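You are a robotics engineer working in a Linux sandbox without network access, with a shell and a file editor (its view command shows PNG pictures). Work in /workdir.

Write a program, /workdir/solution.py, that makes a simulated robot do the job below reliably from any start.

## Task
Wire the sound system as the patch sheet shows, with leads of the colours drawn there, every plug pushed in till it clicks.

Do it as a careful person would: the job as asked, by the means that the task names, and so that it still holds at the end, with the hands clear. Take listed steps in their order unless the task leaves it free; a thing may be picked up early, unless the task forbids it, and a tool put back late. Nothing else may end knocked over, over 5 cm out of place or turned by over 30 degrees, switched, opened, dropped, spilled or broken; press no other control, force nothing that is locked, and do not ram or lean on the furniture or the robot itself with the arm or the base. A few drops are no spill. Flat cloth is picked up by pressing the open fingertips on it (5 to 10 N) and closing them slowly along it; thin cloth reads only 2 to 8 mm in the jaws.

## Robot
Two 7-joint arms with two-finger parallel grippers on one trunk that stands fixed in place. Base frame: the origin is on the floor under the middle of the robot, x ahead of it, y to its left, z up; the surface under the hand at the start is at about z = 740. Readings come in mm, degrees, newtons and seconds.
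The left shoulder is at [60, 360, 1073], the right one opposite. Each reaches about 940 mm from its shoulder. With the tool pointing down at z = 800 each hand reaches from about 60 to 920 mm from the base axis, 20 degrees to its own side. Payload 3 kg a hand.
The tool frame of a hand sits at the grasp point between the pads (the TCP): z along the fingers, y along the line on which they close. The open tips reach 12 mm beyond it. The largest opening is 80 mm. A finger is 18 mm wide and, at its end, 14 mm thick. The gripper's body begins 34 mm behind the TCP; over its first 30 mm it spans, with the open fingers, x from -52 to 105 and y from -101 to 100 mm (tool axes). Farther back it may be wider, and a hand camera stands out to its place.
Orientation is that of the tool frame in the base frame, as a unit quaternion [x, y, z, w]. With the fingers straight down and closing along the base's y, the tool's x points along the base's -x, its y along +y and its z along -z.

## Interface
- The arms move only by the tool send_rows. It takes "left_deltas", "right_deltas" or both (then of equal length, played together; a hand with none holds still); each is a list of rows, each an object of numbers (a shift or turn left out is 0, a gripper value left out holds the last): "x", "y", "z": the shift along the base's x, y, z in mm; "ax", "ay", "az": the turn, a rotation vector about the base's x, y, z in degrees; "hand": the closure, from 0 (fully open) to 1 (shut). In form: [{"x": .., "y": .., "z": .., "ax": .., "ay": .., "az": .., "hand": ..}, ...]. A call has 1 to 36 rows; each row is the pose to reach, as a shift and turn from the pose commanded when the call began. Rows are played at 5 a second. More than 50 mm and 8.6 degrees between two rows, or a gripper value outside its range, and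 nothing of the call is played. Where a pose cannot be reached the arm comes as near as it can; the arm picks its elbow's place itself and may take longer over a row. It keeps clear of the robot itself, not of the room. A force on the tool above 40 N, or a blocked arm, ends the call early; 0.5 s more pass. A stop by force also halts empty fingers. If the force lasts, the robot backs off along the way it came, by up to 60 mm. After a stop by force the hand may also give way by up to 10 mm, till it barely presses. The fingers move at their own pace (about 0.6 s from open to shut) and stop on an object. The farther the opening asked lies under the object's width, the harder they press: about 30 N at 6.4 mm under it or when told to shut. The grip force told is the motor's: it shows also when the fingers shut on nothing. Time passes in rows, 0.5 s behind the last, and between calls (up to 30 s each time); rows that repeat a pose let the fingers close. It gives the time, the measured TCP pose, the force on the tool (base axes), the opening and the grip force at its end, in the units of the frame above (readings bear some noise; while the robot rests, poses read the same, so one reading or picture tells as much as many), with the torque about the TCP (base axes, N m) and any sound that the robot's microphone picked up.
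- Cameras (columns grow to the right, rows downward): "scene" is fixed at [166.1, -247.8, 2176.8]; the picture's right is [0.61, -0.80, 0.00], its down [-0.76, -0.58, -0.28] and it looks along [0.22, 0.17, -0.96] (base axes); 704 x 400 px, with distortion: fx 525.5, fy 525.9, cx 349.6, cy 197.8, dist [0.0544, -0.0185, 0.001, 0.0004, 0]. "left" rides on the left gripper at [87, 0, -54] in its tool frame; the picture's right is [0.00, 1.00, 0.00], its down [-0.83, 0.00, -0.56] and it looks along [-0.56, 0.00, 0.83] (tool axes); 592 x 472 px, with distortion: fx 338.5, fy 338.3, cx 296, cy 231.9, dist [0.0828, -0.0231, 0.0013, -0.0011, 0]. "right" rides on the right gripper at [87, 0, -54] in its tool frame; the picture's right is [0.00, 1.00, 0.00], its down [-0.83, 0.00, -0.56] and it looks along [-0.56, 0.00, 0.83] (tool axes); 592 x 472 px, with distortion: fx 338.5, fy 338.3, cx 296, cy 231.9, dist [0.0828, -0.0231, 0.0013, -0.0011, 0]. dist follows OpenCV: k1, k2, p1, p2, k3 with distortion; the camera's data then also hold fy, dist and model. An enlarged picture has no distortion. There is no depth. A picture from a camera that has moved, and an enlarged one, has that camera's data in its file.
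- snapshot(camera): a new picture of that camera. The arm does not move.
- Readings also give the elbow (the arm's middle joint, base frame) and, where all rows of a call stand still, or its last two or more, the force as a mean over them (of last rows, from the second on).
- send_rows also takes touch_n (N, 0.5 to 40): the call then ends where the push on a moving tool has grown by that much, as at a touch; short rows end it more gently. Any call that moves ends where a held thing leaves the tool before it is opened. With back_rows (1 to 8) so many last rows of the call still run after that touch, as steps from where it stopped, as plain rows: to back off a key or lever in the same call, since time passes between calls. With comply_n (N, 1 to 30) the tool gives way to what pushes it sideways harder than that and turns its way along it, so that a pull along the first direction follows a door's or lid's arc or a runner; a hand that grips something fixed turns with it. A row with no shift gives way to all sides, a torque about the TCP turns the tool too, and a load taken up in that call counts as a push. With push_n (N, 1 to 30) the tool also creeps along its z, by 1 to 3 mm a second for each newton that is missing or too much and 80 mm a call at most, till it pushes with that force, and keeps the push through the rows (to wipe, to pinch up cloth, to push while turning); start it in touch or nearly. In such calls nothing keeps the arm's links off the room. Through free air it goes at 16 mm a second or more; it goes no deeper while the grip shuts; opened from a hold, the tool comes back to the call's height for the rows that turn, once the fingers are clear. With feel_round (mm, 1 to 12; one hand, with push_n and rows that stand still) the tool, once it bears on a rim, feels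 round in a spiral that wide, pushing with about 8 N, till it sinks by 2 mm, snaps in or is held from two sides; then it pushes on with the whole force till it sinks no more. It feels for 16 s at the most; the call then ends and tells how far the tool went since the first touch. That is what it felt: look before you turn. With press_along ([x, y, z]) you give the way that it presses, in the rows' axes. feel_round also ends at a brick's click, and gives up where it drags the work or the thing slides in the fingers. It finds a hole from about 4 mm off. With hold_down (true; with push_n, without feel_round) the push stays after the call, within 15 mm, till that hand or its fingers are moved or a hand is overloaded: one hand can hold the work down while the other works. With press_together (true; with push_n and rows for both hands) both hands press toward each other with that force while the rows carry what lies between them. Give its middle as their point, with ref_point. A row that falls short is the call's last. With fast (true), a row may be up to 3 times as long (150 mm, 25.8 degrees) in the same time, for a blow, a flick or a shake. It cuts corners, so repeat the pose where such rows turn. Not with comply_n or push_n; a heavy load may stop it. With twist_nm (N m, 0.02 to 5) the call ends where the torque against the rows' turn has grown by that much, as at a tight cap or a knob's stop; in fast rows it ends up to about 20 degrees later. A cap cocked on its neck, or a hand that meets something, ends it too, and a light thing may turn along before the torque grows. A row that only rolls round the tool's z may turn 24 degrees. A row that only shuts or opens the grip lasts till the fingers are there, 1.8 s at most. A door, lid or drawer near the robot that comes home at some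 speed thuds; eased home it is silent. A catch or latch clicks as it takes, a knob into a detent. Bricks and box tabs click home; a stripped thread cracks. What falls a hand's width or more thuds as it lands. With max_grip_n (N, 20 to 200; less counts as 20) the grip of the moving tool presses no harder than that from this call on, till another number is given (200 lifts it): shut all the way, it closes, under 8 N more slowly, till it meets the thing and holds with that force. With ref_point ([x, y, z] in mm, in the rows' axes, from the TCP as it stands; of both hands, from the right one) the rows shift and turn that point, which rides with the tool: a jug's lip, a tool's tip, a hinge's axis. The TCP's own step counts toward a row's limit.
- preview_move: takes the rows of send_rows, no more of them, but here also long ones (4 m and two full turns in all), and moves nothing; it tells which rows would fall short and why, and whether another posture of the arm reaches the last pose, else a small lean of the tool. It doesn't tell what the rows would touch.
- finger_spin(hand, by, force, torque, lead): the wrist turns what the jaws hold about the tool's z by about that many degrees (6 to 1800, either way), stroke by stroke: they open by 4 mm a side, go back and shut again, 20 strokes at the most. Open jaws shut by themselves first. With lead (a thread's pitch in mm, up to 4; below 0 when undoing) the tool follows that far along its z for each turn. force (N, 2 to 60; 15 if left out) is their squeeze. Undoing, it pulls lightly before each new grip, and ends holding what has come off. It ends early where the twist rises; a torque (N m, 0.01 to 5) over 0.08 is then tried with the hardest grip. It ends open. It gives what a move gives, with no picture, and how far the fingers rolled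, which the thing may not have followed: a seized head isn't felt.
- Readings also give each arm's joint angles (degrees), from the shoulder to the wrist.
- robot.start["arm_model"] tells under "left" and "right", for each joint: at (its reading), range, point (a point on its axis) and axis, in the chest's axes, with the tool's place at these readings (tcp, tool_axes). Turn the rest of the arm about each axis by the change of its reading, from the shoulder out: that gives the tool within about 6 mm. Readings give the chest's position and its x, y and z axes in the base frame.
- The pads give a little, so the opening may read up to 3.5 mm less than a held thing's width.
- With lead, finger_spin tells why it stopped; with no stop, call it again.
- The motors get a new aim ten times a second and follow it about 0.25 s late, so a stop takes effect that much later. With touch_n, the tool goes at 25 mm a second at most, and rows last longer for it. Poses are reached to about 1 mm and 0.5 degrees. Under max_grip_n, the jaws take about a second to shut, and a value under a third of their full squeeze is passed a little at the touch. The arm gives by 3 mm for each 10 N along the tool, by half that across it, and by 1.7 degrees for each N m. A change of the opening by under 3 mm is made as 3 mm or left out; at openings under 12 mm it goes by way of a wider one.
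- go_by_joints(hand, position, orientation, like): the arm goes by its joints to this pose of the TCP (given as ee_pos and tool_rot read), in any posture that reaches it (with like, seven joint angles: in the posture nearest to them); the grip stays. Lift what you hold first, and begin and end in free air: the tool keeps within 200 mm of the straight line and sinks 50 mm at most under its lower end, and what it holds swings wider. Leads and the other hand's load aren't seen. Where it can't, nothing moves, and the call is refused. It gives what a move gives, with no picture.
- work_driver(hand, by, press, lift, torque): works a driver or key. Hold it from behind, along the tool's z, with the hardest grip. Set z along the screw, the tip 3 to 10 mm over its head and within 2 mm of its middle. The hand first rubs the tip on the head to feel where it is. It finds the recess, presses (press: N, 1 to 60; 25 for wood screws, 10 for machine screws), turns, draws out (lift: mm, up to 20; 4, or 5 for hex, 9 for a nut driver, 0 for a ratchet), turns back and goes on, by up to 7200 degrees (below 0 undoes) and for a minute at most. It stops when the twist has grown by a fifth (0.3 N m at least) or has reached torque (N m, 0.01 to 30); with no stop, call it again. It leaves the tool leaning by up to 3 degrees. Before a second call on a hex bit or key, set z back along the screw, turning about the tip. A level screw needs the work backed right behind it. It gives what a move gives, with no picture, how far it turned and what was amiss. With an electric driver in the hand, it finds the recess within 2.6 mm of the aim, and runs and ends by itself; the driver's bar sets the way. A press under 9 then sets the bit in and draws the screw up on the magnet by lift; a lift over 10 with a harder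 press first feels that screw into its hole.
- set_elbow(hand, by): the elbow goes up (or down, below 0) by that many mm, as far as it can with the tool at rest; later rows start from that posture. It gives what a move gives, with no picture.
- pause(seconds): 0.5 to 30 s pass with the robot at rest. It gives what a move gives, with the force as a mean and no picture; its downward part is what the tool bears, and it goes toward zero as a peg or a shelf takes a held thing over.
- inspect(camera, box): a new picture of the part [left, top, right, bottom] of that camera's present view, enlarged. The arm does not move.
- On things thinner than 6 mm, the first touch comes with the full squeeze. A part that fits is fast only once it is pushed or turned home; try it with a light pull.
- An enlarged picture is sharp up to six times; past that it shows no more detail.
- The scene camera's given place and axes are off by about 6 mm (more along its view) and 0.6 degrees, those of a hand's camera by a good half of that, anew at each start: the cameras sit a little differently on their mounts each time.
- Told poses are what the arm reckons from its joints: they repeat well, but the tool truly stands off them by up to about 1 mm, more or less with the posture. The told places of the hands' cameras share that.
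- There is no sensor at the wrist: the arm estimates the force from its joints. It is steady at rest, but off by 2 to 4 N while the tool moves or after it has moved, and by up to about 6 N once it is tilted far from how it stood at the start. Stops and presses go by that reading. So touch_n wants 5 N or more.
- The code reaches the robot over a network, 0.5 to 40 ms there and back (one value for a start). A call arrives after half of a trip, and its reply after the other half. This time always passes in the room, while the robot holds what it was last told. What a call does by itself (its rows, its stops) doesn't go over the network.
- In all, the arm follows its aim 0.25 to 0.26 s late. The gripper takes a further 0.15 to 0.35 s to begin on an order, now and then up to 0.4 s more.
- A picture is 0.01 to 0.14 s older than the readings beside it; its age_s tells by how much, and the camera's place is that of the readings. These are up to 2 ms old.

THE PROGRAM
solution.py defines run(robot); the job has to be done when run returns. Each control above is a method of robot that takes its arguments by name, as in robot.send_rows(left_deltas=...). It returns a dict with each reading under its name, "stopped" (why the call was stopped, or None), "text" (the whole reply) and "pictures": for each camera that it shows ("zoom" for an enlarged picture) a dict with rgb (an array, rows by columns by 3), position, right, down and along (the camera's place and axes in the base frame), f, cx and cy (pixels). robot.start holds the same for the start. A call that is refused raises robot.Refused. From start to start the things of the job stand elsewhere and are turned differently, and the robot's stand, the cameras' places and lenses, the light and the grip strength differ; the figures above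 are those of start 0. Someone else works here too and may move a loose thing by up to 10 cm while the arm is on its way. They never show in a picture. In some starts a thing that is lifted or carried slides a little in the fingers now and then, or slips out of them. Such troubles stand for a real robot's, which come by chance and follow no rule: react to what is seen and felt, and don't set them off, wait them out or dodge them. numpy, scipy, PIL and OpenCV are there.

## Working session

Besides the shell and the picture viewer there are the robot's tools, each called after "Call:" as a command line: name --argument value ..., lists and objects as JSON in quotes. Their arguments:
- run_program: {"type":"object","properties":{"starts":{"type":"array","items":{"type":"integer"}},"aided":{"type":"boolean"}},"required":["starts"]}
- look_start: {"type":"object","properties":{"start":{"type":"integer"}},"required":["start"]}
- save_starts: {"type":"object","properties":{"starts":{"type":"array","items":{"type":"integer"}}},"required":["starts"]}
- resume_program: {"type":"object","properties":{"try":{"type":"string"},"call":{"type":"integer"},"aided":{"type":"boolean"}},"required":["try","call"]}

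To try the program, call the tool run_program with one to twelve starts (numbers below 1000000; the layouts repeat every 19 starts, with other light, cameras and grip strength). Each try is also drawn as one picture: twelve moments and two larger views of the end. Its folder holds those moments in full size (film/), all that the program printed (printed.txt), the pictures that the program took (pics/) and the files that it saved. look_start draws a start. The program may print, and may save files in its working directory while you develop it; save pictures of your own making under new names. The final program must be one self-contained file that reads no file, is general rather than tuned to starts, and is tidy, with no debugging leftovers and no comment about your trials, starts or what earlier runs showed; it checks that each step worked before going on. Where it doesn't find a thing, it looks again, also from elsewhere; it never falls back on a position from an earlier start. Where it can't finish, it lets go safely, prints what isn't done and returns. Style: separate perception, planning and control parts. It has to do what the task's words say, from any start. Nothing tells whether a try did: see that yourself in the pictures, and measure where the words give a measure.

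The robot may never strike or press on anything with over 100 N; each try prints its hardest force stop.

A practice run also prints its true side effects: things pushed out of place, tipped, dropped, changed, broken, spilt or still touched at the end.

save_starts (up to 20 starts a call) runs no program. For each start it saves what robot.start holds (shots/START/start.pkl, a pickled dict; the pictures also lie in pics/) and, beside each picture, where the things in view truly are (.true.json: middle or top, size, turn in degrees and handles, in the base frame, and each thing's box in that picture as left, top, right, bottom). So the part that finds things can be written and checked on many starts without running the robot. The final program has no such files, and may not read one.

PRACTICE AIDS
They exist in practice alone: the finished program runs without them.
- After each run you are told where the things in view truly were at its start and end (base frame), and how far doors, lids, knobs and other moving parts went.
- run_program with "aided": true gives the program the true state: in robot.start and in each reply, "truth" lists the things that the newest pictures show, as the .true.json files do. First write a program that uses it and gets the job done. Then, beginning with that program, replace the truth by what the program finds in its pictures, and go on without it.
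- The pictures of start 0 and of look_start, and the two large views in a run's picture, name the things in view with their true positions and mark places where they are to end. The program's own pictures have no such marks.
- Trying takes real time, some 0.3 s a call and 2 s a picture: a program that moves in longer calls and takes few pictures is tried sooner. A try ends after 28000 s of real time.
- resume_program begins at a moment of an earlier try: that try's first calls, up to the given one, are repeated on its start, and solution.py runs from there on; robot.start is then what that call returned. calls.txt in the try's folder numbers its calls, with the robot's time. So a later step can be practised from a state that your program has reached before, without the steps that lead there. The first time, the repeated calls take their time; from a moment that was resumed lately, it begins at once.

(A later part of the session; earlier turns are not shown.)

View /workdir/v/m.png

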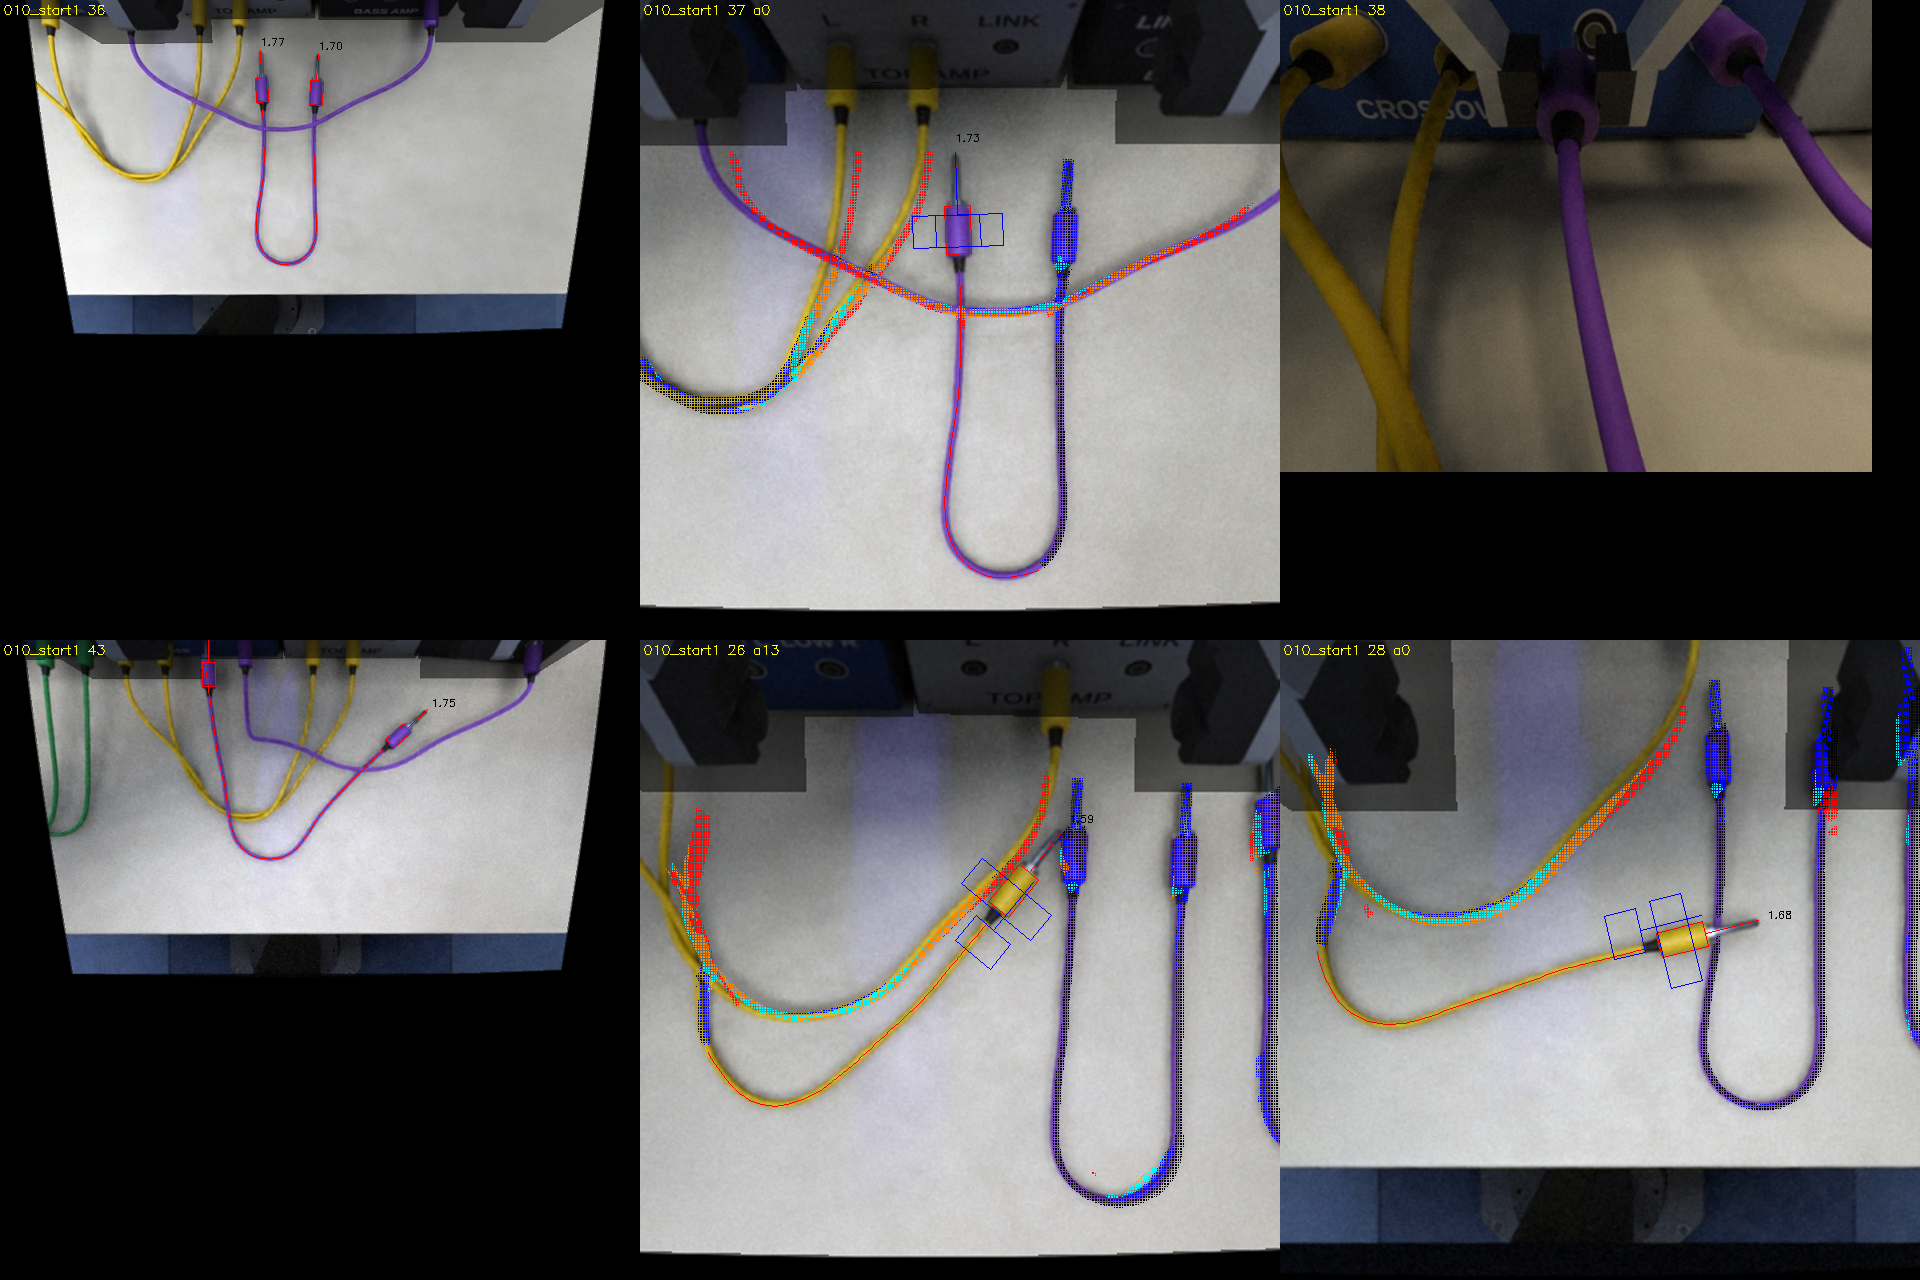

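```bash
cd /workdir && ls && wc -l src/*.py && cat src/a_base.py && cat src/y_arm.py
```

```text
build.py
dev.py
lib.py
mont.py
pics
rp.py
runs
shots
solution.py
src
src_v1
start0
t1.py
t2.py
t3.py
t4.py
t5.py
t6.py
t_exp.py
t_survey.py
v
viz.py
  246 src/a_base.py
  163 src/b_row.py
  118 src/c_sheet.py
  317 src/d_leads.py
   63 src/dbg.py
  223 src/e_plan.py
   98 src/y_arm.py
  396 src/z_job.py
 1624 total
"""Wires the sound system as its patch sheet shows.

Perception reads the sheet and finds the sockets, the plugs and the cords with the hand cameras.
Planning picks the next plug and a grasp that meets nothing else. Control picks the plug up, pushes
it in till it clicks and checks each step. Lengths are in mm and angles in degrees, in the base
frame unless said otherwise.
"""
import itertools
from dataclasses import dataclass, field

import cv2
import numpy as np
from scipy import ndimage, optimize
from scipy.spatial import cKDTree
from scipy.spatial.transform import Rotation

HANDS = ("left", "right")
UP = np.array([0.0, 0.0, 1.0])
TABLE_Z = 740.0
CAMERA_IN_TOOL = np.array([87.0, 0.0, -54.0])
CAMERA_LEAN = 34.0            # between the hand camera's line of sight and the fingers
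FINGER_DEPTH = 100.0          # how far the fingertips are before that camera
FULL_OPENING = 80.0

UNIT_HEIGHT = 87.0
SOCKET_HEIGHT = 46.0
SOCKET_PITCH = 45.0
UNIT_MARGIN = 34.0            # from a unit's outer socket to its side

BARREL_RADIUS = 8.0
BARREL_HALF = 15.0            # places on a plug are counted from the barrel's middle, toward the tip
SHOULDER_AT = 19.0
TIP_AT = 49.0
BOOT_END_AT = -25.0
PIN_RADIUS = 3.2
CORD_RADIUS = 2.5
CORD_LENGTH = 418.0
LYING_HEIGHT = 6.5            # at which plugs and cords on the table are mapped


# ----------------------------------------------------------------------------------------------
# Geometry
# ----------------------------------------------------------------------------------------------

def unit(vector):
    vector = np.asarray(vector, float)
    return vector / max(np.linalg.norm(vector), 1e-9)


def heading(yaw):
    """The level direction at this angle from the base's x."""
    return np.array([np.cos(np.radians(yaw)), np.sin(np.radians(yaw)), 0.0])


def yaw_of(vector):
    return float(np.degrees(np.arctan2(vector[1], vector[0])))


def wrap(angle):
    return (angle + 180.0) % 360.0 - 180.0


def grid(along, across):
    return np.stack(np.meshgrid(along, across), -1).reshape(-1, 2)


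def local(points, origin, yaw):
    """Level points as (along, across) from a place and heading."""
    offsets = np.asarray(points)[..., :2] - origin[:2]
    return offsets @ heading(yaw)[:2], offsets @ heading(yaw + 90)[:2]


def path_length(path):
    return float(np.linalg.norm(np.diff(path, axis=0), axis=1).sum())


def resampled(path, spacing):
    lengths = np.r_[0, np.cumsum(np.linalg.norm(np.diff(path, axis=0), axis=1))]
    return np.stack([np.interp(np.arange(0, lengths[-1] + 1e-6, spacing), lengths, column) for column in path.T], -1)


def turning(path):
    """By how much a path turns to the left in all."""
    steps = np.diff(path, axis=0)
    angles = np.unwrap(np.arctan2(steps[:, 1], steps[:, 0]))
    return float(np.degrees(angles[-1] - angles[0]))


def tool_rotation(yaw, tilt):
    """Fingers down and leaning by tilt toward the heading yaw, with the camera behind them."""
    return Rotation.from_euler("ZY", [yaw, 180.0 - tilt], degrees=True)


@dataclass
class Pose:
    position: np.ndarray
    rotation: Rotation

    def shifted(self, shift):
        return Pose(self.position + shift, self.rotation)

    def to_base(self, points):
        return self.position + self.rotation.apply(np.array(points, float))

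    def to_tool(self, points):
        return self.rotation.inv().apply(np.asarray(points, float) - self.position)


def viewing_pose(target, yaw, tilt, distance):
    """The tool pose whose camera has the target in the middle of its picture."""
    rotation = tool_rotation(yaw, tilt)
    lean = np.radians(tilt + CAMERA_LEAN)
    sight = np.sin(lean) * heading(yaw) - np.cos(lean) * UP
    return Pose(target - distance * sight - rotation.apply(CAMERA_IN_TOOL), rotation)


@dataclass
class Row:
    """The line on the table along which the units' fronts stand."""
    origin: np.ndarray
    yaw: float

    def point(self, left, before=0.0, up=0.0):
        return self.origin + left * heading(self.yaw + 90) - before * heading(self.yaw) + up * UP

    def left(self, points):
        return (np.asarray(points)[..., :2] - self.origin[:2]) @ heading(self.yaw + 90)[:2]

    def before(self, points):
        return (self.origin[:2] - np.asarray(points)[..., :2]) @ heading(self.yaw)[:2]


@dataclass
class Unit:
    """A box with a level row of sockets in its front, counted from the left."""
    middle: np.ndarray        # of the row of sockets
    yaw: float                # the way into them
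    count: int
    pitch: float

    def socket(self, index):
        return self.middle + ((self.count - 1) / 2 - index) * self.pitch * heading(self.yaw + 90)

    def front(self):
        return Row(np.r_[self.middle[:2], TABLE_Z], self.yaw)

    def half_width(self):
        return (self.count - 1) / 2 * self.pitch + UNIT_MARGIN


# ----------------------------------------------------------------------------------------------
# Perception: cameras
# ----------------------------------------------------------------------------------------------

class View:
    """A picture with its camera model; mount corrects the camera's told place (shift, turn)."""

    def __init__(self, picture, mount=None):
        self.picture = picture
        self.rgb = np.ascontiguousarray(picture["rgb"], dtype=np.uint8)
        u, _, vt = np.linalg.svd(np.array([picture[k] for k in ("right", "down", "along")], float))
        self.told_axes = u @ vt
        self.told_position = np.array(picture["position"], float)
        self.matrix = np.array([[picture["f"], 0, picture["cx"]],
                                [0, picture.get("fy", picture["f"]), picture["cy"]], [0, 0, 1.0]])
        self.distortion = np.array(picture.get("dist", np.zeros(5)), float)
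        self.set_mount(np.zeros(6) if mount is None else mount)

    def set_mount(self, mount):
        self.position = self.told_position + mount[:3] @ self.told_axes
        self.axes = Rotation.from_rotvec(mount[3:], degrees=True).as_matrix() @ self.told_axes

    def project(self, points):
        """Pixels of the points; those far out of sight get a place outside the picture."""
        local = (np.asarray(points, float) - self.position) @ self.axes.T
        depth = np.maximum(local[..., 2], 1e-3)
        x, y = (np.clip(local[..., k] / depth, -1.3, 1.3) for k in (0, 1))
        k1, k2, p1, p2, k3 = self.distortion
        r2 = x * x + y * y
        gain = 1 + r2 * (k1 + r2 * (k2 + r2 * k3))
        bent = (x * gain + 2 * p1 * x * y + p2 * (r2 + 2 * x * x),
                y * gain + 2 * p2 * x * y + p1 * (r2 + 2 * y * y))
        return np.stack([self.matrix[k, k] * bent[k] + self.matrix[k, 2] for k in (0, 1)], -1)

    def rays(self, pixels):
        flat = cv2.undistortPoints(np.array(pixels, float).reshape(-1, 1, 2), self.matrix, self.distortion)
        return np.c_[flat[:, 0], np.ones(len(flat))] @ self.axes

    def on_plane(self, pixels, point, normal):
        rays = self.rays(pixels)
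        return self.position + rays * (((point - self.position) @ normal) / (rays @ normal))[:, None]

    def at_height(self, points, z):
        """Slides points along their lines of sight to the height z."""
        rays = np.asarray(points, float) - self.position
        return self.position + rays * ((z - self.position[2]) / rays[..., 2])[..., None]

    def flatten(self, corner, down, across, shape):
        """The picture as it lies on a plane, and which of its cells the camera sees."""
        rows, columns = np.indices(shape)
        points = corner + rows[..., None] * down + columns[..., None] * across
        pixels = self.project(points).astype(np.float32)
        image = cv2.remap(self.rgb, pixels[..., 0], pixels[..., 1], cv2.INTER_LINEAR)
        height, width = self.rgb.shape[:2]
        seen = ((pixels >= 1) & (pixels <= [width - 2, height - 2])).all(-1)
        return image, seen & ~self.behind_fingers(points)

    def behind_fingers(self, points):
        """Whether the wide open fingers may hide the points."""
        local = (points - self.position) @ self.told_axes.T
        shift = (self.position - self.told_position) @ self.told_axes.T
        x, y = ((local[..., k] / local[..., 2] * (FINGER_DEPTH - shift[2]) + shift[k]) / FINGER_DEPTH for k in (0, 1))
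        return (np.abs(x) > 0.31) & (y > 0.255 + np.maximum(0.0, 0.62 * (np.abs(x) - 0.62)))

    def box_around(self, points):
        pixels = self.project(points)
        height, width = self.rgb.shape[:2]
        low = np.clip(np.floor(pixels.min(0)), 0, [width - 20, height - 20])
        high = np.clip(np.ceil(pixels.max(0)), low + 20, [width, height])
        return [int(v) for v in (*low, *high)]


def hsv(rgb):
    """Hue in degrees, saturation and value of a picture that runs from 0 to about 1."""
    return cv2.split(cv2.cvtColor(np.asarray(rgb, np.float32), cv2.COLOR_RGB2HSV))


def balanced(rgb, where):
    """The picture scaled so that the pale surface that fills most of where comes out white."""
    pixels = rgb[where].astype(np.float32)
    pixels = pixels[pixels.sum(1) >= np.percentile(pixels.sum(1), 55)] if len(pixels) else np.full((1, 3), 255.0)
    return rgb.astype(np.float32) / np.maximum(np.median(pixels, 0), 20).astype(np.float32)


def blue_mask(image):
    hue, saturation, value = hsv(cv2.GaussianBlur(image, (0, 0), 1.0))
    return (np.abs(wrap(hue - 224)) < 16) & (saturation > 0.52) & (value > 0.3)


def sample(image, rows, columns):
    """The picture's values between its pixels."""
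    shape = np.shape(rows)
    places = [np.asarray(a, np.float32).reshape(-1, shape[-1]) for a in (columns, rows)]
    return cv2.remap(image, *places, cv2.INTER_LINEAR).reshape(shape + image.shape[2:])


# ----------------------------------------------------------------------------------------------
# Control: the arms
# ----------------------------------------------------------------------------------------------

class Arms:
    """Moves the hands along straight lines and keeps the newest readings."""
    MAX_ROWS = 36

    def __init__(self, robot):
        self.robot = robot
        self.reading = robot.start
        self.aim = {hand: self.pose(hand) for hand in HANDS}
        self.mount = {hand: np.zeros(6) for hand in HANDS}

    def pose(self, hand):
        return Pose(np.array(self.reading[hand + "_ee_pos"], float),
                    Rotation.from_quat(self.reading[hand + "_tool_rot"]))

    def opening(self, hand):
        return self.reading[hand + "_gripper_width"]

    def look(self, hand, box=None):
        if box is None:
            reply = self.robot.snapshot(camera=hand)
            self.truth = reply.get("truth")  #D
            return View(reply["pictures"][hand], self.mount[hand])
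        return View(self.robot.inspect(camera=hand, box=box)["pictures"]["zoom"], self.mount[hand])

    def _steps(self, hand, poses, stride):
        steps, last = [], self.aim[hand]
        for pose in poses:
            shift = pose.position - last.position
            turn = (pose.rotation * last.rotation.inv()).as_rotvec()
            count = int(np.ceil(max(np.linalg.norm(shift) / stride, np.degrees(np.linalg.norm(turn)) / 8.0, 1)))
            steps += [Pose(last.position + shift * k / count, Rotation.from_rotvec(turn * k / count) * last.rotation)
                      for k in range(1, count + 1)]
            last = pose
        return steps

    def _rows(self, hand, steps, opening):
        rows = []
        for step in steps:
            shift = step.position - self.aim[hand].position
            turn = (step.rotation * self.aim[hand].rotation.inv()).as_rotvec(degrees=True)
            rows.append({k: float(v) for k, v in zip(("x", "y", "z", "ax", "ay", "az"), (*shift, *turn))})
            if opening is not None:
                rows[-1]["hand"] = float(np.clip(1 - opening / FULL_OPENING, 0, 1))
        return rows

    def follow(self, paths, opening=None, stride=46.0, rest=0, **options):
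        """Takes each named hand through its poses. Returns whether nothing stopped them."""
        steps = {hand: self._steps(hand, poses, stride) for hand, poses in paths.items()}
        count = max(map(len, steps.values())) + rest
        steps = {hand: path + path[-1:] * (count - len(path)) for hand, path in steps.items()}
        for first in range(0, count, self.MAX_ROWS):
            parts = {hand: path[first:first + self.MAX_ROWS] for hand, path in steps.items()}
            rows = {hand + "_deltas": self._rows(hand, part, opening) for hand, part in parts.items()}
            self.reading = self.robot.send_rows(**rows, **options)
            DBG.move(self, parts, options)  #D
            for hand, part in parts.items():
                reached = self.pose(hand)
                astray = np.linalg.norm(reached.position - part[-1].position) > 8.0
                self.aim[hand] = reached if self.reading["stopped"] or astray or "push_n" in options else part[-1]
            if self.reading["stopped"]:
                return False
        return True

    def move(self, hand, *poses, **options):
        return self.follow({hand: poses or [self.aim[hand]]}, **options)

    def press(self, hand, way, force, sway=0.0, **options):
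        """Presses along a level direction, circling by sway meanwhile. Returns whether something clicked."""
        here = self.aim[hand]
        ring = [here.shifted(sway * (np.cos(angle) * UP + np.sin(angle) * np.cross(UP, way)))
                for angle in np.linspace(0, 2 * np.pi, 9) if sway]
        self.move(hand, *ring, here, rest=3, push_n=force, press_along=[float(v) for v in way], **options)
        return any(word in str(self.reading.get("heard")) for word in ("snap", "click"))

    def come_down(self, hand, pose, opening=None):
        """Lowers the hand to a pose, gently at the end. Returns whether it got there."""
        height = self.aim[hand].position[2] - pose.position[2]
        if height < 50 or self.move(hand, pose.shifted(50 * UP), opening=opening):
            self.move(hand, *(pose.shifted(rest * UP) for rest in (4.0, 2.0, 1.0, 0.0)), opening=opening, stride=5.0,
                      touch_n=9.0)
        return self.pose(hand).position[2] - pose.position[2] < 3.0

    def grip(self, hand):
        self.move(hand, opening=0.0)
        return self.opening(hand)

    def rise(self, hand, z, opening=None):
        """Opens the fingers as far as asked and goes straight up."""
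        if opening is not None:
            self.move(hand, opening=opening)
        here = self.aim[hand]
        self.move(hand, here.shifted(max(z - here.position[2], 0.0) * UP))
```

```bash
cd /workdir && cat src/z_job.py
```

```text
# ----------------------------------------------------------------------------------------------
# Control: the job
# ----------------------------------------------------------------------------------------------

CLEAR_Z = TABLE_Z + UNIT_HEIGHT + 45.0
CARRY_Z = TABLE_Z + SOCKET_HEIGHT + 36.0
PIN_LENGTH = TIP_AT - SHOULDER_AT
FINGERTIP = 13.0              # below the TCP
BARREL_WIDTHS = 11.0, 18.5    # what the fingers read when they hold a barrel


class Job:
    """Wires the units, one plug at a time, and decides each step from a new look."""
    ROUNDS = 1
    FRUITLESS_STEPS = 7
    SOCKET_VIEWS = (((170, 0, 10, 260), (-330, 0, 10, 260)),        # left of the middle, yaw, tilt, distance
                    ((170, -35, 20, 200), (-300, 35, 20, 200)),
                    ((170, 30, -5, 220), (-300, -30, -5, 220)),
                    ((-60, -15, 10, 240), (-440, 15, 5, 200)),
                    ((300, -15, 5, 200), (-80, 15, 10, 240)))

    def __init__(self, robot):
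        self.arms = Arms(robot)
        self.reach = Reach(robot.start)
        self.rng = np.random.default_rng(0)
        self.row = self.sheet = self.units = None
        self.plugged = {}         # (unit, socket): colour
        self.last_seen = {}       # colour: loose plugs
        self.bias = {hand: np.zeros(3) for hand in HANDS}       # where its plugs went home, from where they were aimed
        self.working = None       # the hand that is out over the table

    # Looking

    def rest_pose(self, hand):
        side = 1.0 if hand == "left" else -1.0
        return Pose(self.reach.shoulders[hand] + [400.0, 150.0 * side, 0.0], tool_rotation(0.0, 0.0))

    def take_turn(self, hand):
        """Sends the other hand out of the way."""
        for other in HANDS:
            if other != hand and self.working in (other, None):
                self.arms.rise(other, CLEAR_Z + 60)
                self.arms.move(other, self.rest_pose(other), opening=FULL_OPENING)
        self.working = hand

    def look_from(self, pose, hand=None):
        if hand is None:
            easy = self.working and self.reach.strain(self.working, pose) < 0.9
            hand = self.working if easy else self.reach.best_hand(pose)
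        self.take_turn(hand)
        self.arms.move(hand, pose, opening=FULL_OPENING, rest=1)
        if self.arms.opening(hand) < FULL_OPENING - 3:
            self.arms.move(hand, opening=FULL_OPENING)
        return self.arms.look(hand)

    def look_with_both(self, poses):
        self.working = None
        self.arms.follow({hand: [pose] for hand, pose in zip(HANDS, poses)}, opening=FULL_OPENING, rest=1)
        return [self.arms.look(hand) for hand in HANDS]

    def socket_place(self, label):
        return self.units[label[0]].socket(label[1])

    def find_row(self):
        for ahead, left in ((560, 80), (620, 180), (520, -20)):
            self.row = find_row(self.look_with_both(
                [viewing_pose(np.array([ahead, left + side, TABLE_Z]), 0, -22, 430) for side in (210, -210)]))
            if self.row:
                return True
        return False

    def read_sheet(self):
        for left, tilt, distance in ((-110, 25, 470), (-20, 20, 500), (-190, 28, 450), (-110, 15, 520)):
            view = self.look_from(viewing_pose(self.row.point(left, -200, 150), self.row.yaw, tilt, distance))
            box = sheet_box(view)
            readings = [read_sheet(view), box and read_sheet(self.arms.look(self.working, box))]
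            print('sheet', box, readings)  #D
            self.sheet = readings[1] or readings[0]
            if self.sheet:
                return True
        return False

    def find_sockets(self):
        """Finds every socket and, from the same pictures, how the cameras sit on the hands."""
        sightings = []
        for shift in (0, 50, -50):
            for places in self.SOCKET_VIEWS:
                views = self.look_with_both([
                    viewing_pose(self.row.point(left + shift, 0, SOCKET_HEIGHT), self.row.yaw + yaw, tilt, distance)
                    for left, yaw, tilt, distance in places])
                sightings += [(hand, view, *ring) for hand, view in zip(HANDS, views)
                              for ring in find_rings(view, self.row, TABLE_Z + SOCKET_HEIGHT)]
            labels = sightings and group_sockets(np.array([s[3] for s in sightings]), self.row, self.sheet.counts)
            if labels:
                mounts, units, misfit = adjust([sightings[k] + (label,) for k, label in labels.items()],
                                               self.sheet.counts, self.row)
                print('adjust', len(sightings), len(labels), misfit, mounts, *units, sep='\n  ')  #D
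                if misfit < 1.0:
                    self.arms.mount, self.units = mounts, units
                    widest = max(units, key=lambda box: box.count)
                    self.row = widest.front()
                    return True
        return False

    def locate(self, label, hand=None):
        """Measures a socket anew, since the units are loose. Returns whether it was seen, and so is empty."""
        number, index = label
        for yaw, tilt, distance, before in ((0, 8, 215, 0), (25, 8, 215, 0), (-25, 8, 215, 0), (0, 0, 330, 50)):
            box = self.units[number]
            view = self.look_from(viewing_pose(box.socket(index) - before * heading(box.yaw), box.yaw + yaw, tilt,
                                               distance), hand)
            depths = range(-20, 121, 10) if before else range(-20, 21, 10)
            places = [place for _, place in find_rings(view, box.front(), box.middle[2], depths)]
            free = [k for k in range(box.count) if (number, k) not in self.plugged or k == index]
            moved, seen = refit_unit(box, places, free)
            print('locate', label, sorted(seen), (moved.socket(index) - box.socket(index)).round(1), round(moved.yaw, 1))  #D
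            if seen:
                self.units[number] = moved
            if index in seen:
                return True
        return False

    def scan(self, colour, count, begun):
        """Finds the count unfinished leads of a colour; begun are the sockets that hold one end of such a lead.

        Gives the leads, and for those sockets their leads with the loose plug first.
        """
        before = self.last_seen.get(colour, [])
        sockets = begun if before else [end for link in self.open_links(colour) for end in link.ends]
        marks = [self.row.left(place) for place in [plug.position for plug in before] + list(map(self.socket_place, sockets))]
        middle, best = (min(marks) + max(marks)) / 2, (-np.inf, [], {})
        for shift, back in ((0, 150), (-110, 200), (110, 200), (-260, 170), (260, 170)):
            view = self.look_from(viewing_pose(self.row.point(middle + shift, back), self.row.yaw, -25, 420))
            table = map_table(view, self.sheet.hues, self.units, self.row.point(middle + shift, 220, LYING_HEIGHT),
                              (480, 800), 1.0)
            seated = {label: table.as_seen(seated_plug(self.units[label[0]], label[1], colour))
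                      for label, tint in self.plugged.items() if tint == colour}
            loose = [plug for plug in table.find_plugs(colour) if not any(map(plug.overlaps, seated.values()))]
            anchors = {label: seated[label] for label in begun}
            certainty, leads = sort_out(table, list(anchors.values()), loose[:2 * count + 1], count, before)
            DBG.scan(self, view, colour, begun, list(anchors.values()) + loose, leads, certainty)  #D
            if certainty > best[0]:
                best = certainty, leads, anchors
            if certainty > 5.0:
                break
        _, leads, anchors = best
        self.last_seen[colour] = [plug for lead in leads for plug in lead.plugs if plug not in anchors.values()]
        return leads, {label: lead.reversed() if lead.plugs[0] is anchor else lead
                       for label, anchor in anchors.items() for lead in leads if anchor in lead.plugs}

    def survey(self, lead, hand):
        """Three nearer looks at the lead's first plug and what is round it."""
        plug = lead.plugs[0]
        target = plug.point(-35)
        views = [self.look_from(viewing_pose(target, self.row.yaw + yaw, tilt, 320), hand)
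                 for yaw, tilt in ((45, 0), (-45, 0), (0, -29))]
        DBG.close(self, views, lead)  #D
        relief = Relief([map_table(view, self.sheet.hues, self.units, plug.point(-55), (400, 400), 1.0) for view in views])
        return Surroundings(relief, lead, self.row, self.units, self.plugged)

    def measure_seats(self, labels):
        """How far the plugs in these sockets stand out from home; None for those that don't show."""
        gaps = {}
        for number, box in enumerate(self.units):
            indices = [index for owner, index in labels if owner == number]
            if indices:
                target = np.mean([box.socket(index) for index in indices], 0) - 30 * heading(box.yaw)
                view = self.look_from(viewing_pose(target, box.yaw, -24, 290))
                DBG.save('seat', dict(DBG.state(self, view), number=number, indices=indices))  #D
                gaps.update({(number, index): standing_out(view, self.sheet.hues, box, index, self.plugged[number, index])
                             for index in indices})
        print('SEATS', gaps)  #D
        return gaps

    # Handling

    def take(self, hand, grasp, widths):
        """Goes down, closes the fingers and tells whether they hold something of such a width."""
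        self.take_turn(hand)
        pose = grasp.pose()
        self.arms.move(hand, pose.shifted(grasp.gate + (CLEAR_Z - pose.position[2]) * UP),
                       opening=0.0 if grasp.hover else grasp.opening, rest=1)
        if (self.slide_in(hand, grasp) and self.arms.come_down(hand, pose, grasp.opening)
                and widths[0] < self.arms.grip(hand) < widths[1]):
            return True
        print('MISSED', self.arms.opening(hand), (self.arms.pose(hand).position - pose.position).round(1))  #D
        self.arms.rise(hand, CLEAR_Z, grasp.opening)
        return False

    def slide_in(self, hand, grasp):
        """Comes in by the grasp's gate, if it has one, and opens the fingers. Returns whether the way was free."""
        if not grasp.hover:
            return True
        over = grasp.pose().shifted((TABLE_Z + grasp.hover + FINGERTIP - grasp.position[2]) * UP)
        return (self.arms.come_down(hand, over.shifted(grasp.gate)) and self.arms.move(hand, over, stride=5.0, touch_n=12.0)
                and self.arms.move(hand, opening=grasp.opening))

    def fetch(self, near, anchor):
        """Draws a plug that can't be taken where it lies into the open, by its cord. Returns whether there was a way."""
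        plan = near.fetch_plan(self.reach, anchor, self.rng)
        print('FETCH', plan)  #D
        if plan is None:
            return False
        grasp, goal = plan
        hand = self.reach.best_hand(grasp.pose(), goal.pose())
        if self.take(hand, grasp, (1.5, 7.5)):
            lift = 9 * UP
            self.arms.move(hand, grasp.pose().shifted(lift), goal.pose().shifted(lift), stride=5.0, touch_n=10.0)
            self.arms.move(hand, self.arms.aim[hand].shifted(-0.6 * lift), stride=2.0, touch_n=6.0)
            self.arms.rise(hand, CLEAR_Z, grasp.opening + 4)
        return True

    def holds_barrel(self, hand):
        return BARREL_WIDTHS[0] < self.arms.opening(hand) < BARREL_WIDTHS[1]

    def home_pose(self, hand, label, grasp):
        """Where the hand is once the plug that it holds is home."""
        box = self.units[label[0]]
        height = grasp.position[2] - TABLE_Z - BARREL_RADIUS
        position = box.socket(label[1]) - (SHOULDER_AT - grasp.along) * heading(box.yaw) + height * UP
        return Pose(position + self.bias[hand], tool_rotation(box.yaw, grasp.tilt))

    def carry(self, hand, grasp, home, way):
        """Lifts the plug over the others and brings it before its socket. Returns whether it got there."""
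        free = grasp.pose().shifted(grasp.gate + 4 * UP)
        if grasp.gate.any():
            self.arms.move(hand, grasp.pose().shifted(4 * UP), free, stride=5.0, touch_n=12.0)
        back = max(TIP_AT + 26 - self.row.before(free.position), 0.0)
        lifted = free.shifted((CARRY_Z - free.position[2]) * UP - back * way)
        above = home.shifted((CARRY_Z - home.position[2]) * UP - (PIN_LENGTH + 22) * way)
        return (self.holds_barrel(hand)
                and self.arms.move(hand, free.shifted(2 * UP - min(back, 6) * way), lifted, above, stride=30.0)
                and self.holds_barrel(hand)
                and self.arms.move(hand, home.shifted(-(PIN_LENGTH + 5) * way), stride=15.0, rest=1)
                and self.holds_barrel(hand))

    def find_hole(self, hand, home, way):
        """Feels for the hole and pushes. Tells whether the pin is in, and whether the plug clicked."""
        for radius in (4.0, 9.0):
            if self.arms.press(hand, way, 25.0, feel_round=radius):
                miss = self.arms.pose(hand).position - home.position
                self.bias[hand] = np.clip(self.bias[hand] + 0.5 * np.clip(miss - (miss @ way) * way, -2, 2), -2.5, 2.5)
                return True, True
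            if not self.holds_barrel(hand):
                break
            if (home.position - self.arms.pose(hand).position) @ way < PIN_LENGTH - 7:
                return True, self.work_home(hand, way)
            self.arms.move(hand, home.shifted(-(PIN_LENGTH + 5) * way), stride=10.0)
        return False, False

    def work_home(self, hand, way):
        """Pushes a plug whose pin is in, with a growing sway that frees it where it jams, till it clicks."""
        return any(self.holds_barrel(hand) and self.arms.press(hand, way, 24.0, sway) for sway in (1.5, 2.5, 3.5))

    def let_go(self, hand, way):
        """Leaves a plug in its socket."""
        self.arms.move(hand, opening=25.0)
        self.arms.move(hand, self.arms.aim[hand].shifted(25 * UP - 3 * way))
        self.arms.rise(hand, CLEAR_Z)

    def put_back(self, hand, grasp, way):
        """Lays the plug down near where it was taken."""
        self.arms.move(hand, self.arms.aim[hand].shifted(-15 * way))
        self.arms.rise(hand, CARRY_Z)
        place = grasp.pose().shifted(grasp.gate + UP)
        place = place.shifted(-max(110 - self.row.before(place.position), 0.0) * way)
        self.arms.move(hand, place.shifted((CARRY_Z - place.position[2]) * UP), stride=30.0)
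        self.arms.come_down(hand, place)
        self.arms.rise(hand, CLEAR_Z, grasp.opening)

    def plug_in(self, hand, grasp, label, colour):
        if not self.locate(label, hand) or not self.take(hand, grasp, BARREL_WIDTHS):
            return
        grasp.position = np.r_[grasp.position[:2], self.arms.pose(hand).position[2]]
        home, way = self.home_pose(hand, label, grasp), heading(self.units[label[0]].yaw)
        inside = clicked = False
        if self.carry(hand, grasp, home, way):
            DBG.held(self, hand, grasp, label)  #D
            inside, clicked = self.find_hole(hand, home, way)
        print('PUSH', label, inside, clicked, (self.arms.pose(hand).position - home.position).round(1), self.bias[hand])  #D
        if inside:
            self.plugged[label] = colour
            self.let_go(hand, way)
            if not clicked:
                self.check_seats([label])
        elif self.holds_barrel(hand):
            self.put_back(hand, grasp, way)
        else:
            self.arms.rise(hand, CLEAR_Z)

    def reseat(self, label, gap):
        """Takes a plug that stands out of its socket by the back of its barrel and pushes it home."""
        way = heading(self.units[label[0]].yaw)
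        grasp = Grasp(BARREL_GRIP_Z * UP, self.units[label[0]].yaw, 12.0, 25.0, -5.0)
        hand = self.reach.best_hand(self.home_pose(HANDS[0], label, grasp))
        grasp.position = self.home_pose(hand, label, grasp).position - gap * way
        if self.take(hand, grasp, BARREL_WIDTHS):
            clicked = self.arms.press(hand, way, 24.0) or self.work_home(hand, way)
            print('RESEAT', label, gap, clicked, (self.arms.pose(hand).position - grasp.position).round(1))  #D
            self.let_go(hand, way)

    def check_seats(self, labels):
        """Pushes home the plugs that stand out and frees the sockets that have lost theirs. Gives those still amiss."""
        for attempt in range(4):
            gaps = self.measure_seats(labels)
            labels = [label for label, gap in gaps.items() if gap is None or gap > 3.5]
            for label in labels:
                if gaps[label] is None and self.locate(label):
                    del self.plugged[label]
                elif gaps[label] is not None and attempt < 3:
                    self.reseat(label, gaps[label])
            labels = [label for label in labels if label in self.plugged]
        return labels

    # The order of the work

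    def open_links(self, colour):
        return [link for link in self.sheet.links
                if link.colour == colour and not all(end in self.plugged for end in link.ends)]

    def step(self, colour, patience):
        """Looks at the leads of a colour and takes a plug a step nearer to its socket.

        patience is the area of cords that may lie under the fingers.
        """
        links = self.open_links(colour)
        missing = {end: other for link in links for end, other in (link.ends, link.ends[::-1]) if end in self.plugged}
        leads, begun = self.scan(colour, len(links), list(missing))
        if missing:
            choices = [(lead, missing[end], self.socket_place(end) - 70 * heading(self.row.yaw)) for end, lead in begun.items()]
        else:
            places = {end: self.socket_place(end) for link in self.sheet.links for end in link.ends}
            choices = [(*choice, None) for choice in first_plugs(leads, links, places, self.plugged, self.row)]
        blocked = []
        for lead, label, anchor in choices:
            plug = lead.plugs[0]
            guess = Grasp(np.r_[plug.position[:2], BARREL_GRIP_Z], plug.yaw, 12.0, 0.0)
            hand = self.reach.best_hand(guess.pose(), self.home_pose(HANDS[0], label, guess))
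            print('STEP', colour, label, hand, plug.position.round(), round(plug.yaw), round(self.reach.strain(hand, guess.pose(), self.home_pose(hand, label, guess)), 2))  #D
            near = self.survey(lead, hand)
            grasp, area = near.barrel_grasp(
                lambda grasp: self.reach.strain(hand, grasp.pose(), self.home_pose(hand, label, grasp)) < 1.05)
            print('GRASP', area, near.lies_flat, (near.plug.position - plug.position).round(1), round(near.plug.yaw - plug.yaw), round(near.plug.score, 2), grasp)  #D
            if area <= patience:
                return self.plug_in(hand, grasp, label, colour)
            blocked.append((near, anchor))
        any(self.fetch(near, anchor) for near, anchor in blocked)

    def wire(self, colour):
        fruitless = 0
        while self.open_links(colour) and fruitless < self.FRUITLESS_STEPS:
            count = len(self.plugged)
            self.step(colour, 8.0 + 40.0 * max(fruitless - 3, 0))
            fruitless = 0 if len(self.plugged) > count else fruitless + 1
            if fruitless % 3 == 2:
                self.check_seats([label for label, tint in self.plugged.items() if tint == colour])

    def span(self, colour):
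        return max(np.linalg.norm(np.subtract(*map(self.socket_place, link.ends)))
                   for link in self.sheet.links if link.colour == colour)

    def run(self):
        """Gives a list of what isn't done."""
        if not self.find_row():
            return ["the units were not found; nothing is wired"]
        if not self.read_sheet():
            return ["the patch sheet could not be read; nothing is wired"]
        if not self.find_sockets():
            return ["the sockets were not found; nothing is wired"]
        for _ in range(self.ROUNDS):
            for colour in sorted(range(len(self.sheet.hues)), key=self.span):
                self.wire(colour)
            unsure = self.check_seats(list(self.plugged))
            empty = [end for link in self.sheet.links for end in link.ends if end not in self.plugged]
            if not empty:
                break
        DBG.end(self)  #D
        return [f"socket {index + 1} of unit {number + 1} {fault}"
                for labels, fault in ((empty, "has no plug"), (unsure, "may not have its plug home"))
                for number, index in labels]

    def stand_clear(self):
        for hand in HANDS:
            self.arms.rise(hand, CLEAR_Z + 60, max(self.arms.opening(hand), 25.0))
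        self.arms.follow({hand: [self.rest_pose(hand)] for hand in HANDS}, opening=FULL_OPENING)


def run(robot):
    job = Job(robot)
    try:
        undone = job.run()
    except robot.Refused as refusal:
        undone = [f"the robot refused a call: {refusal}"]
    job.stand_clear()
    print("Not done: " + "; ".join(undone) if undone else "All leads are wired.")
    DBG.finish()  #D
```

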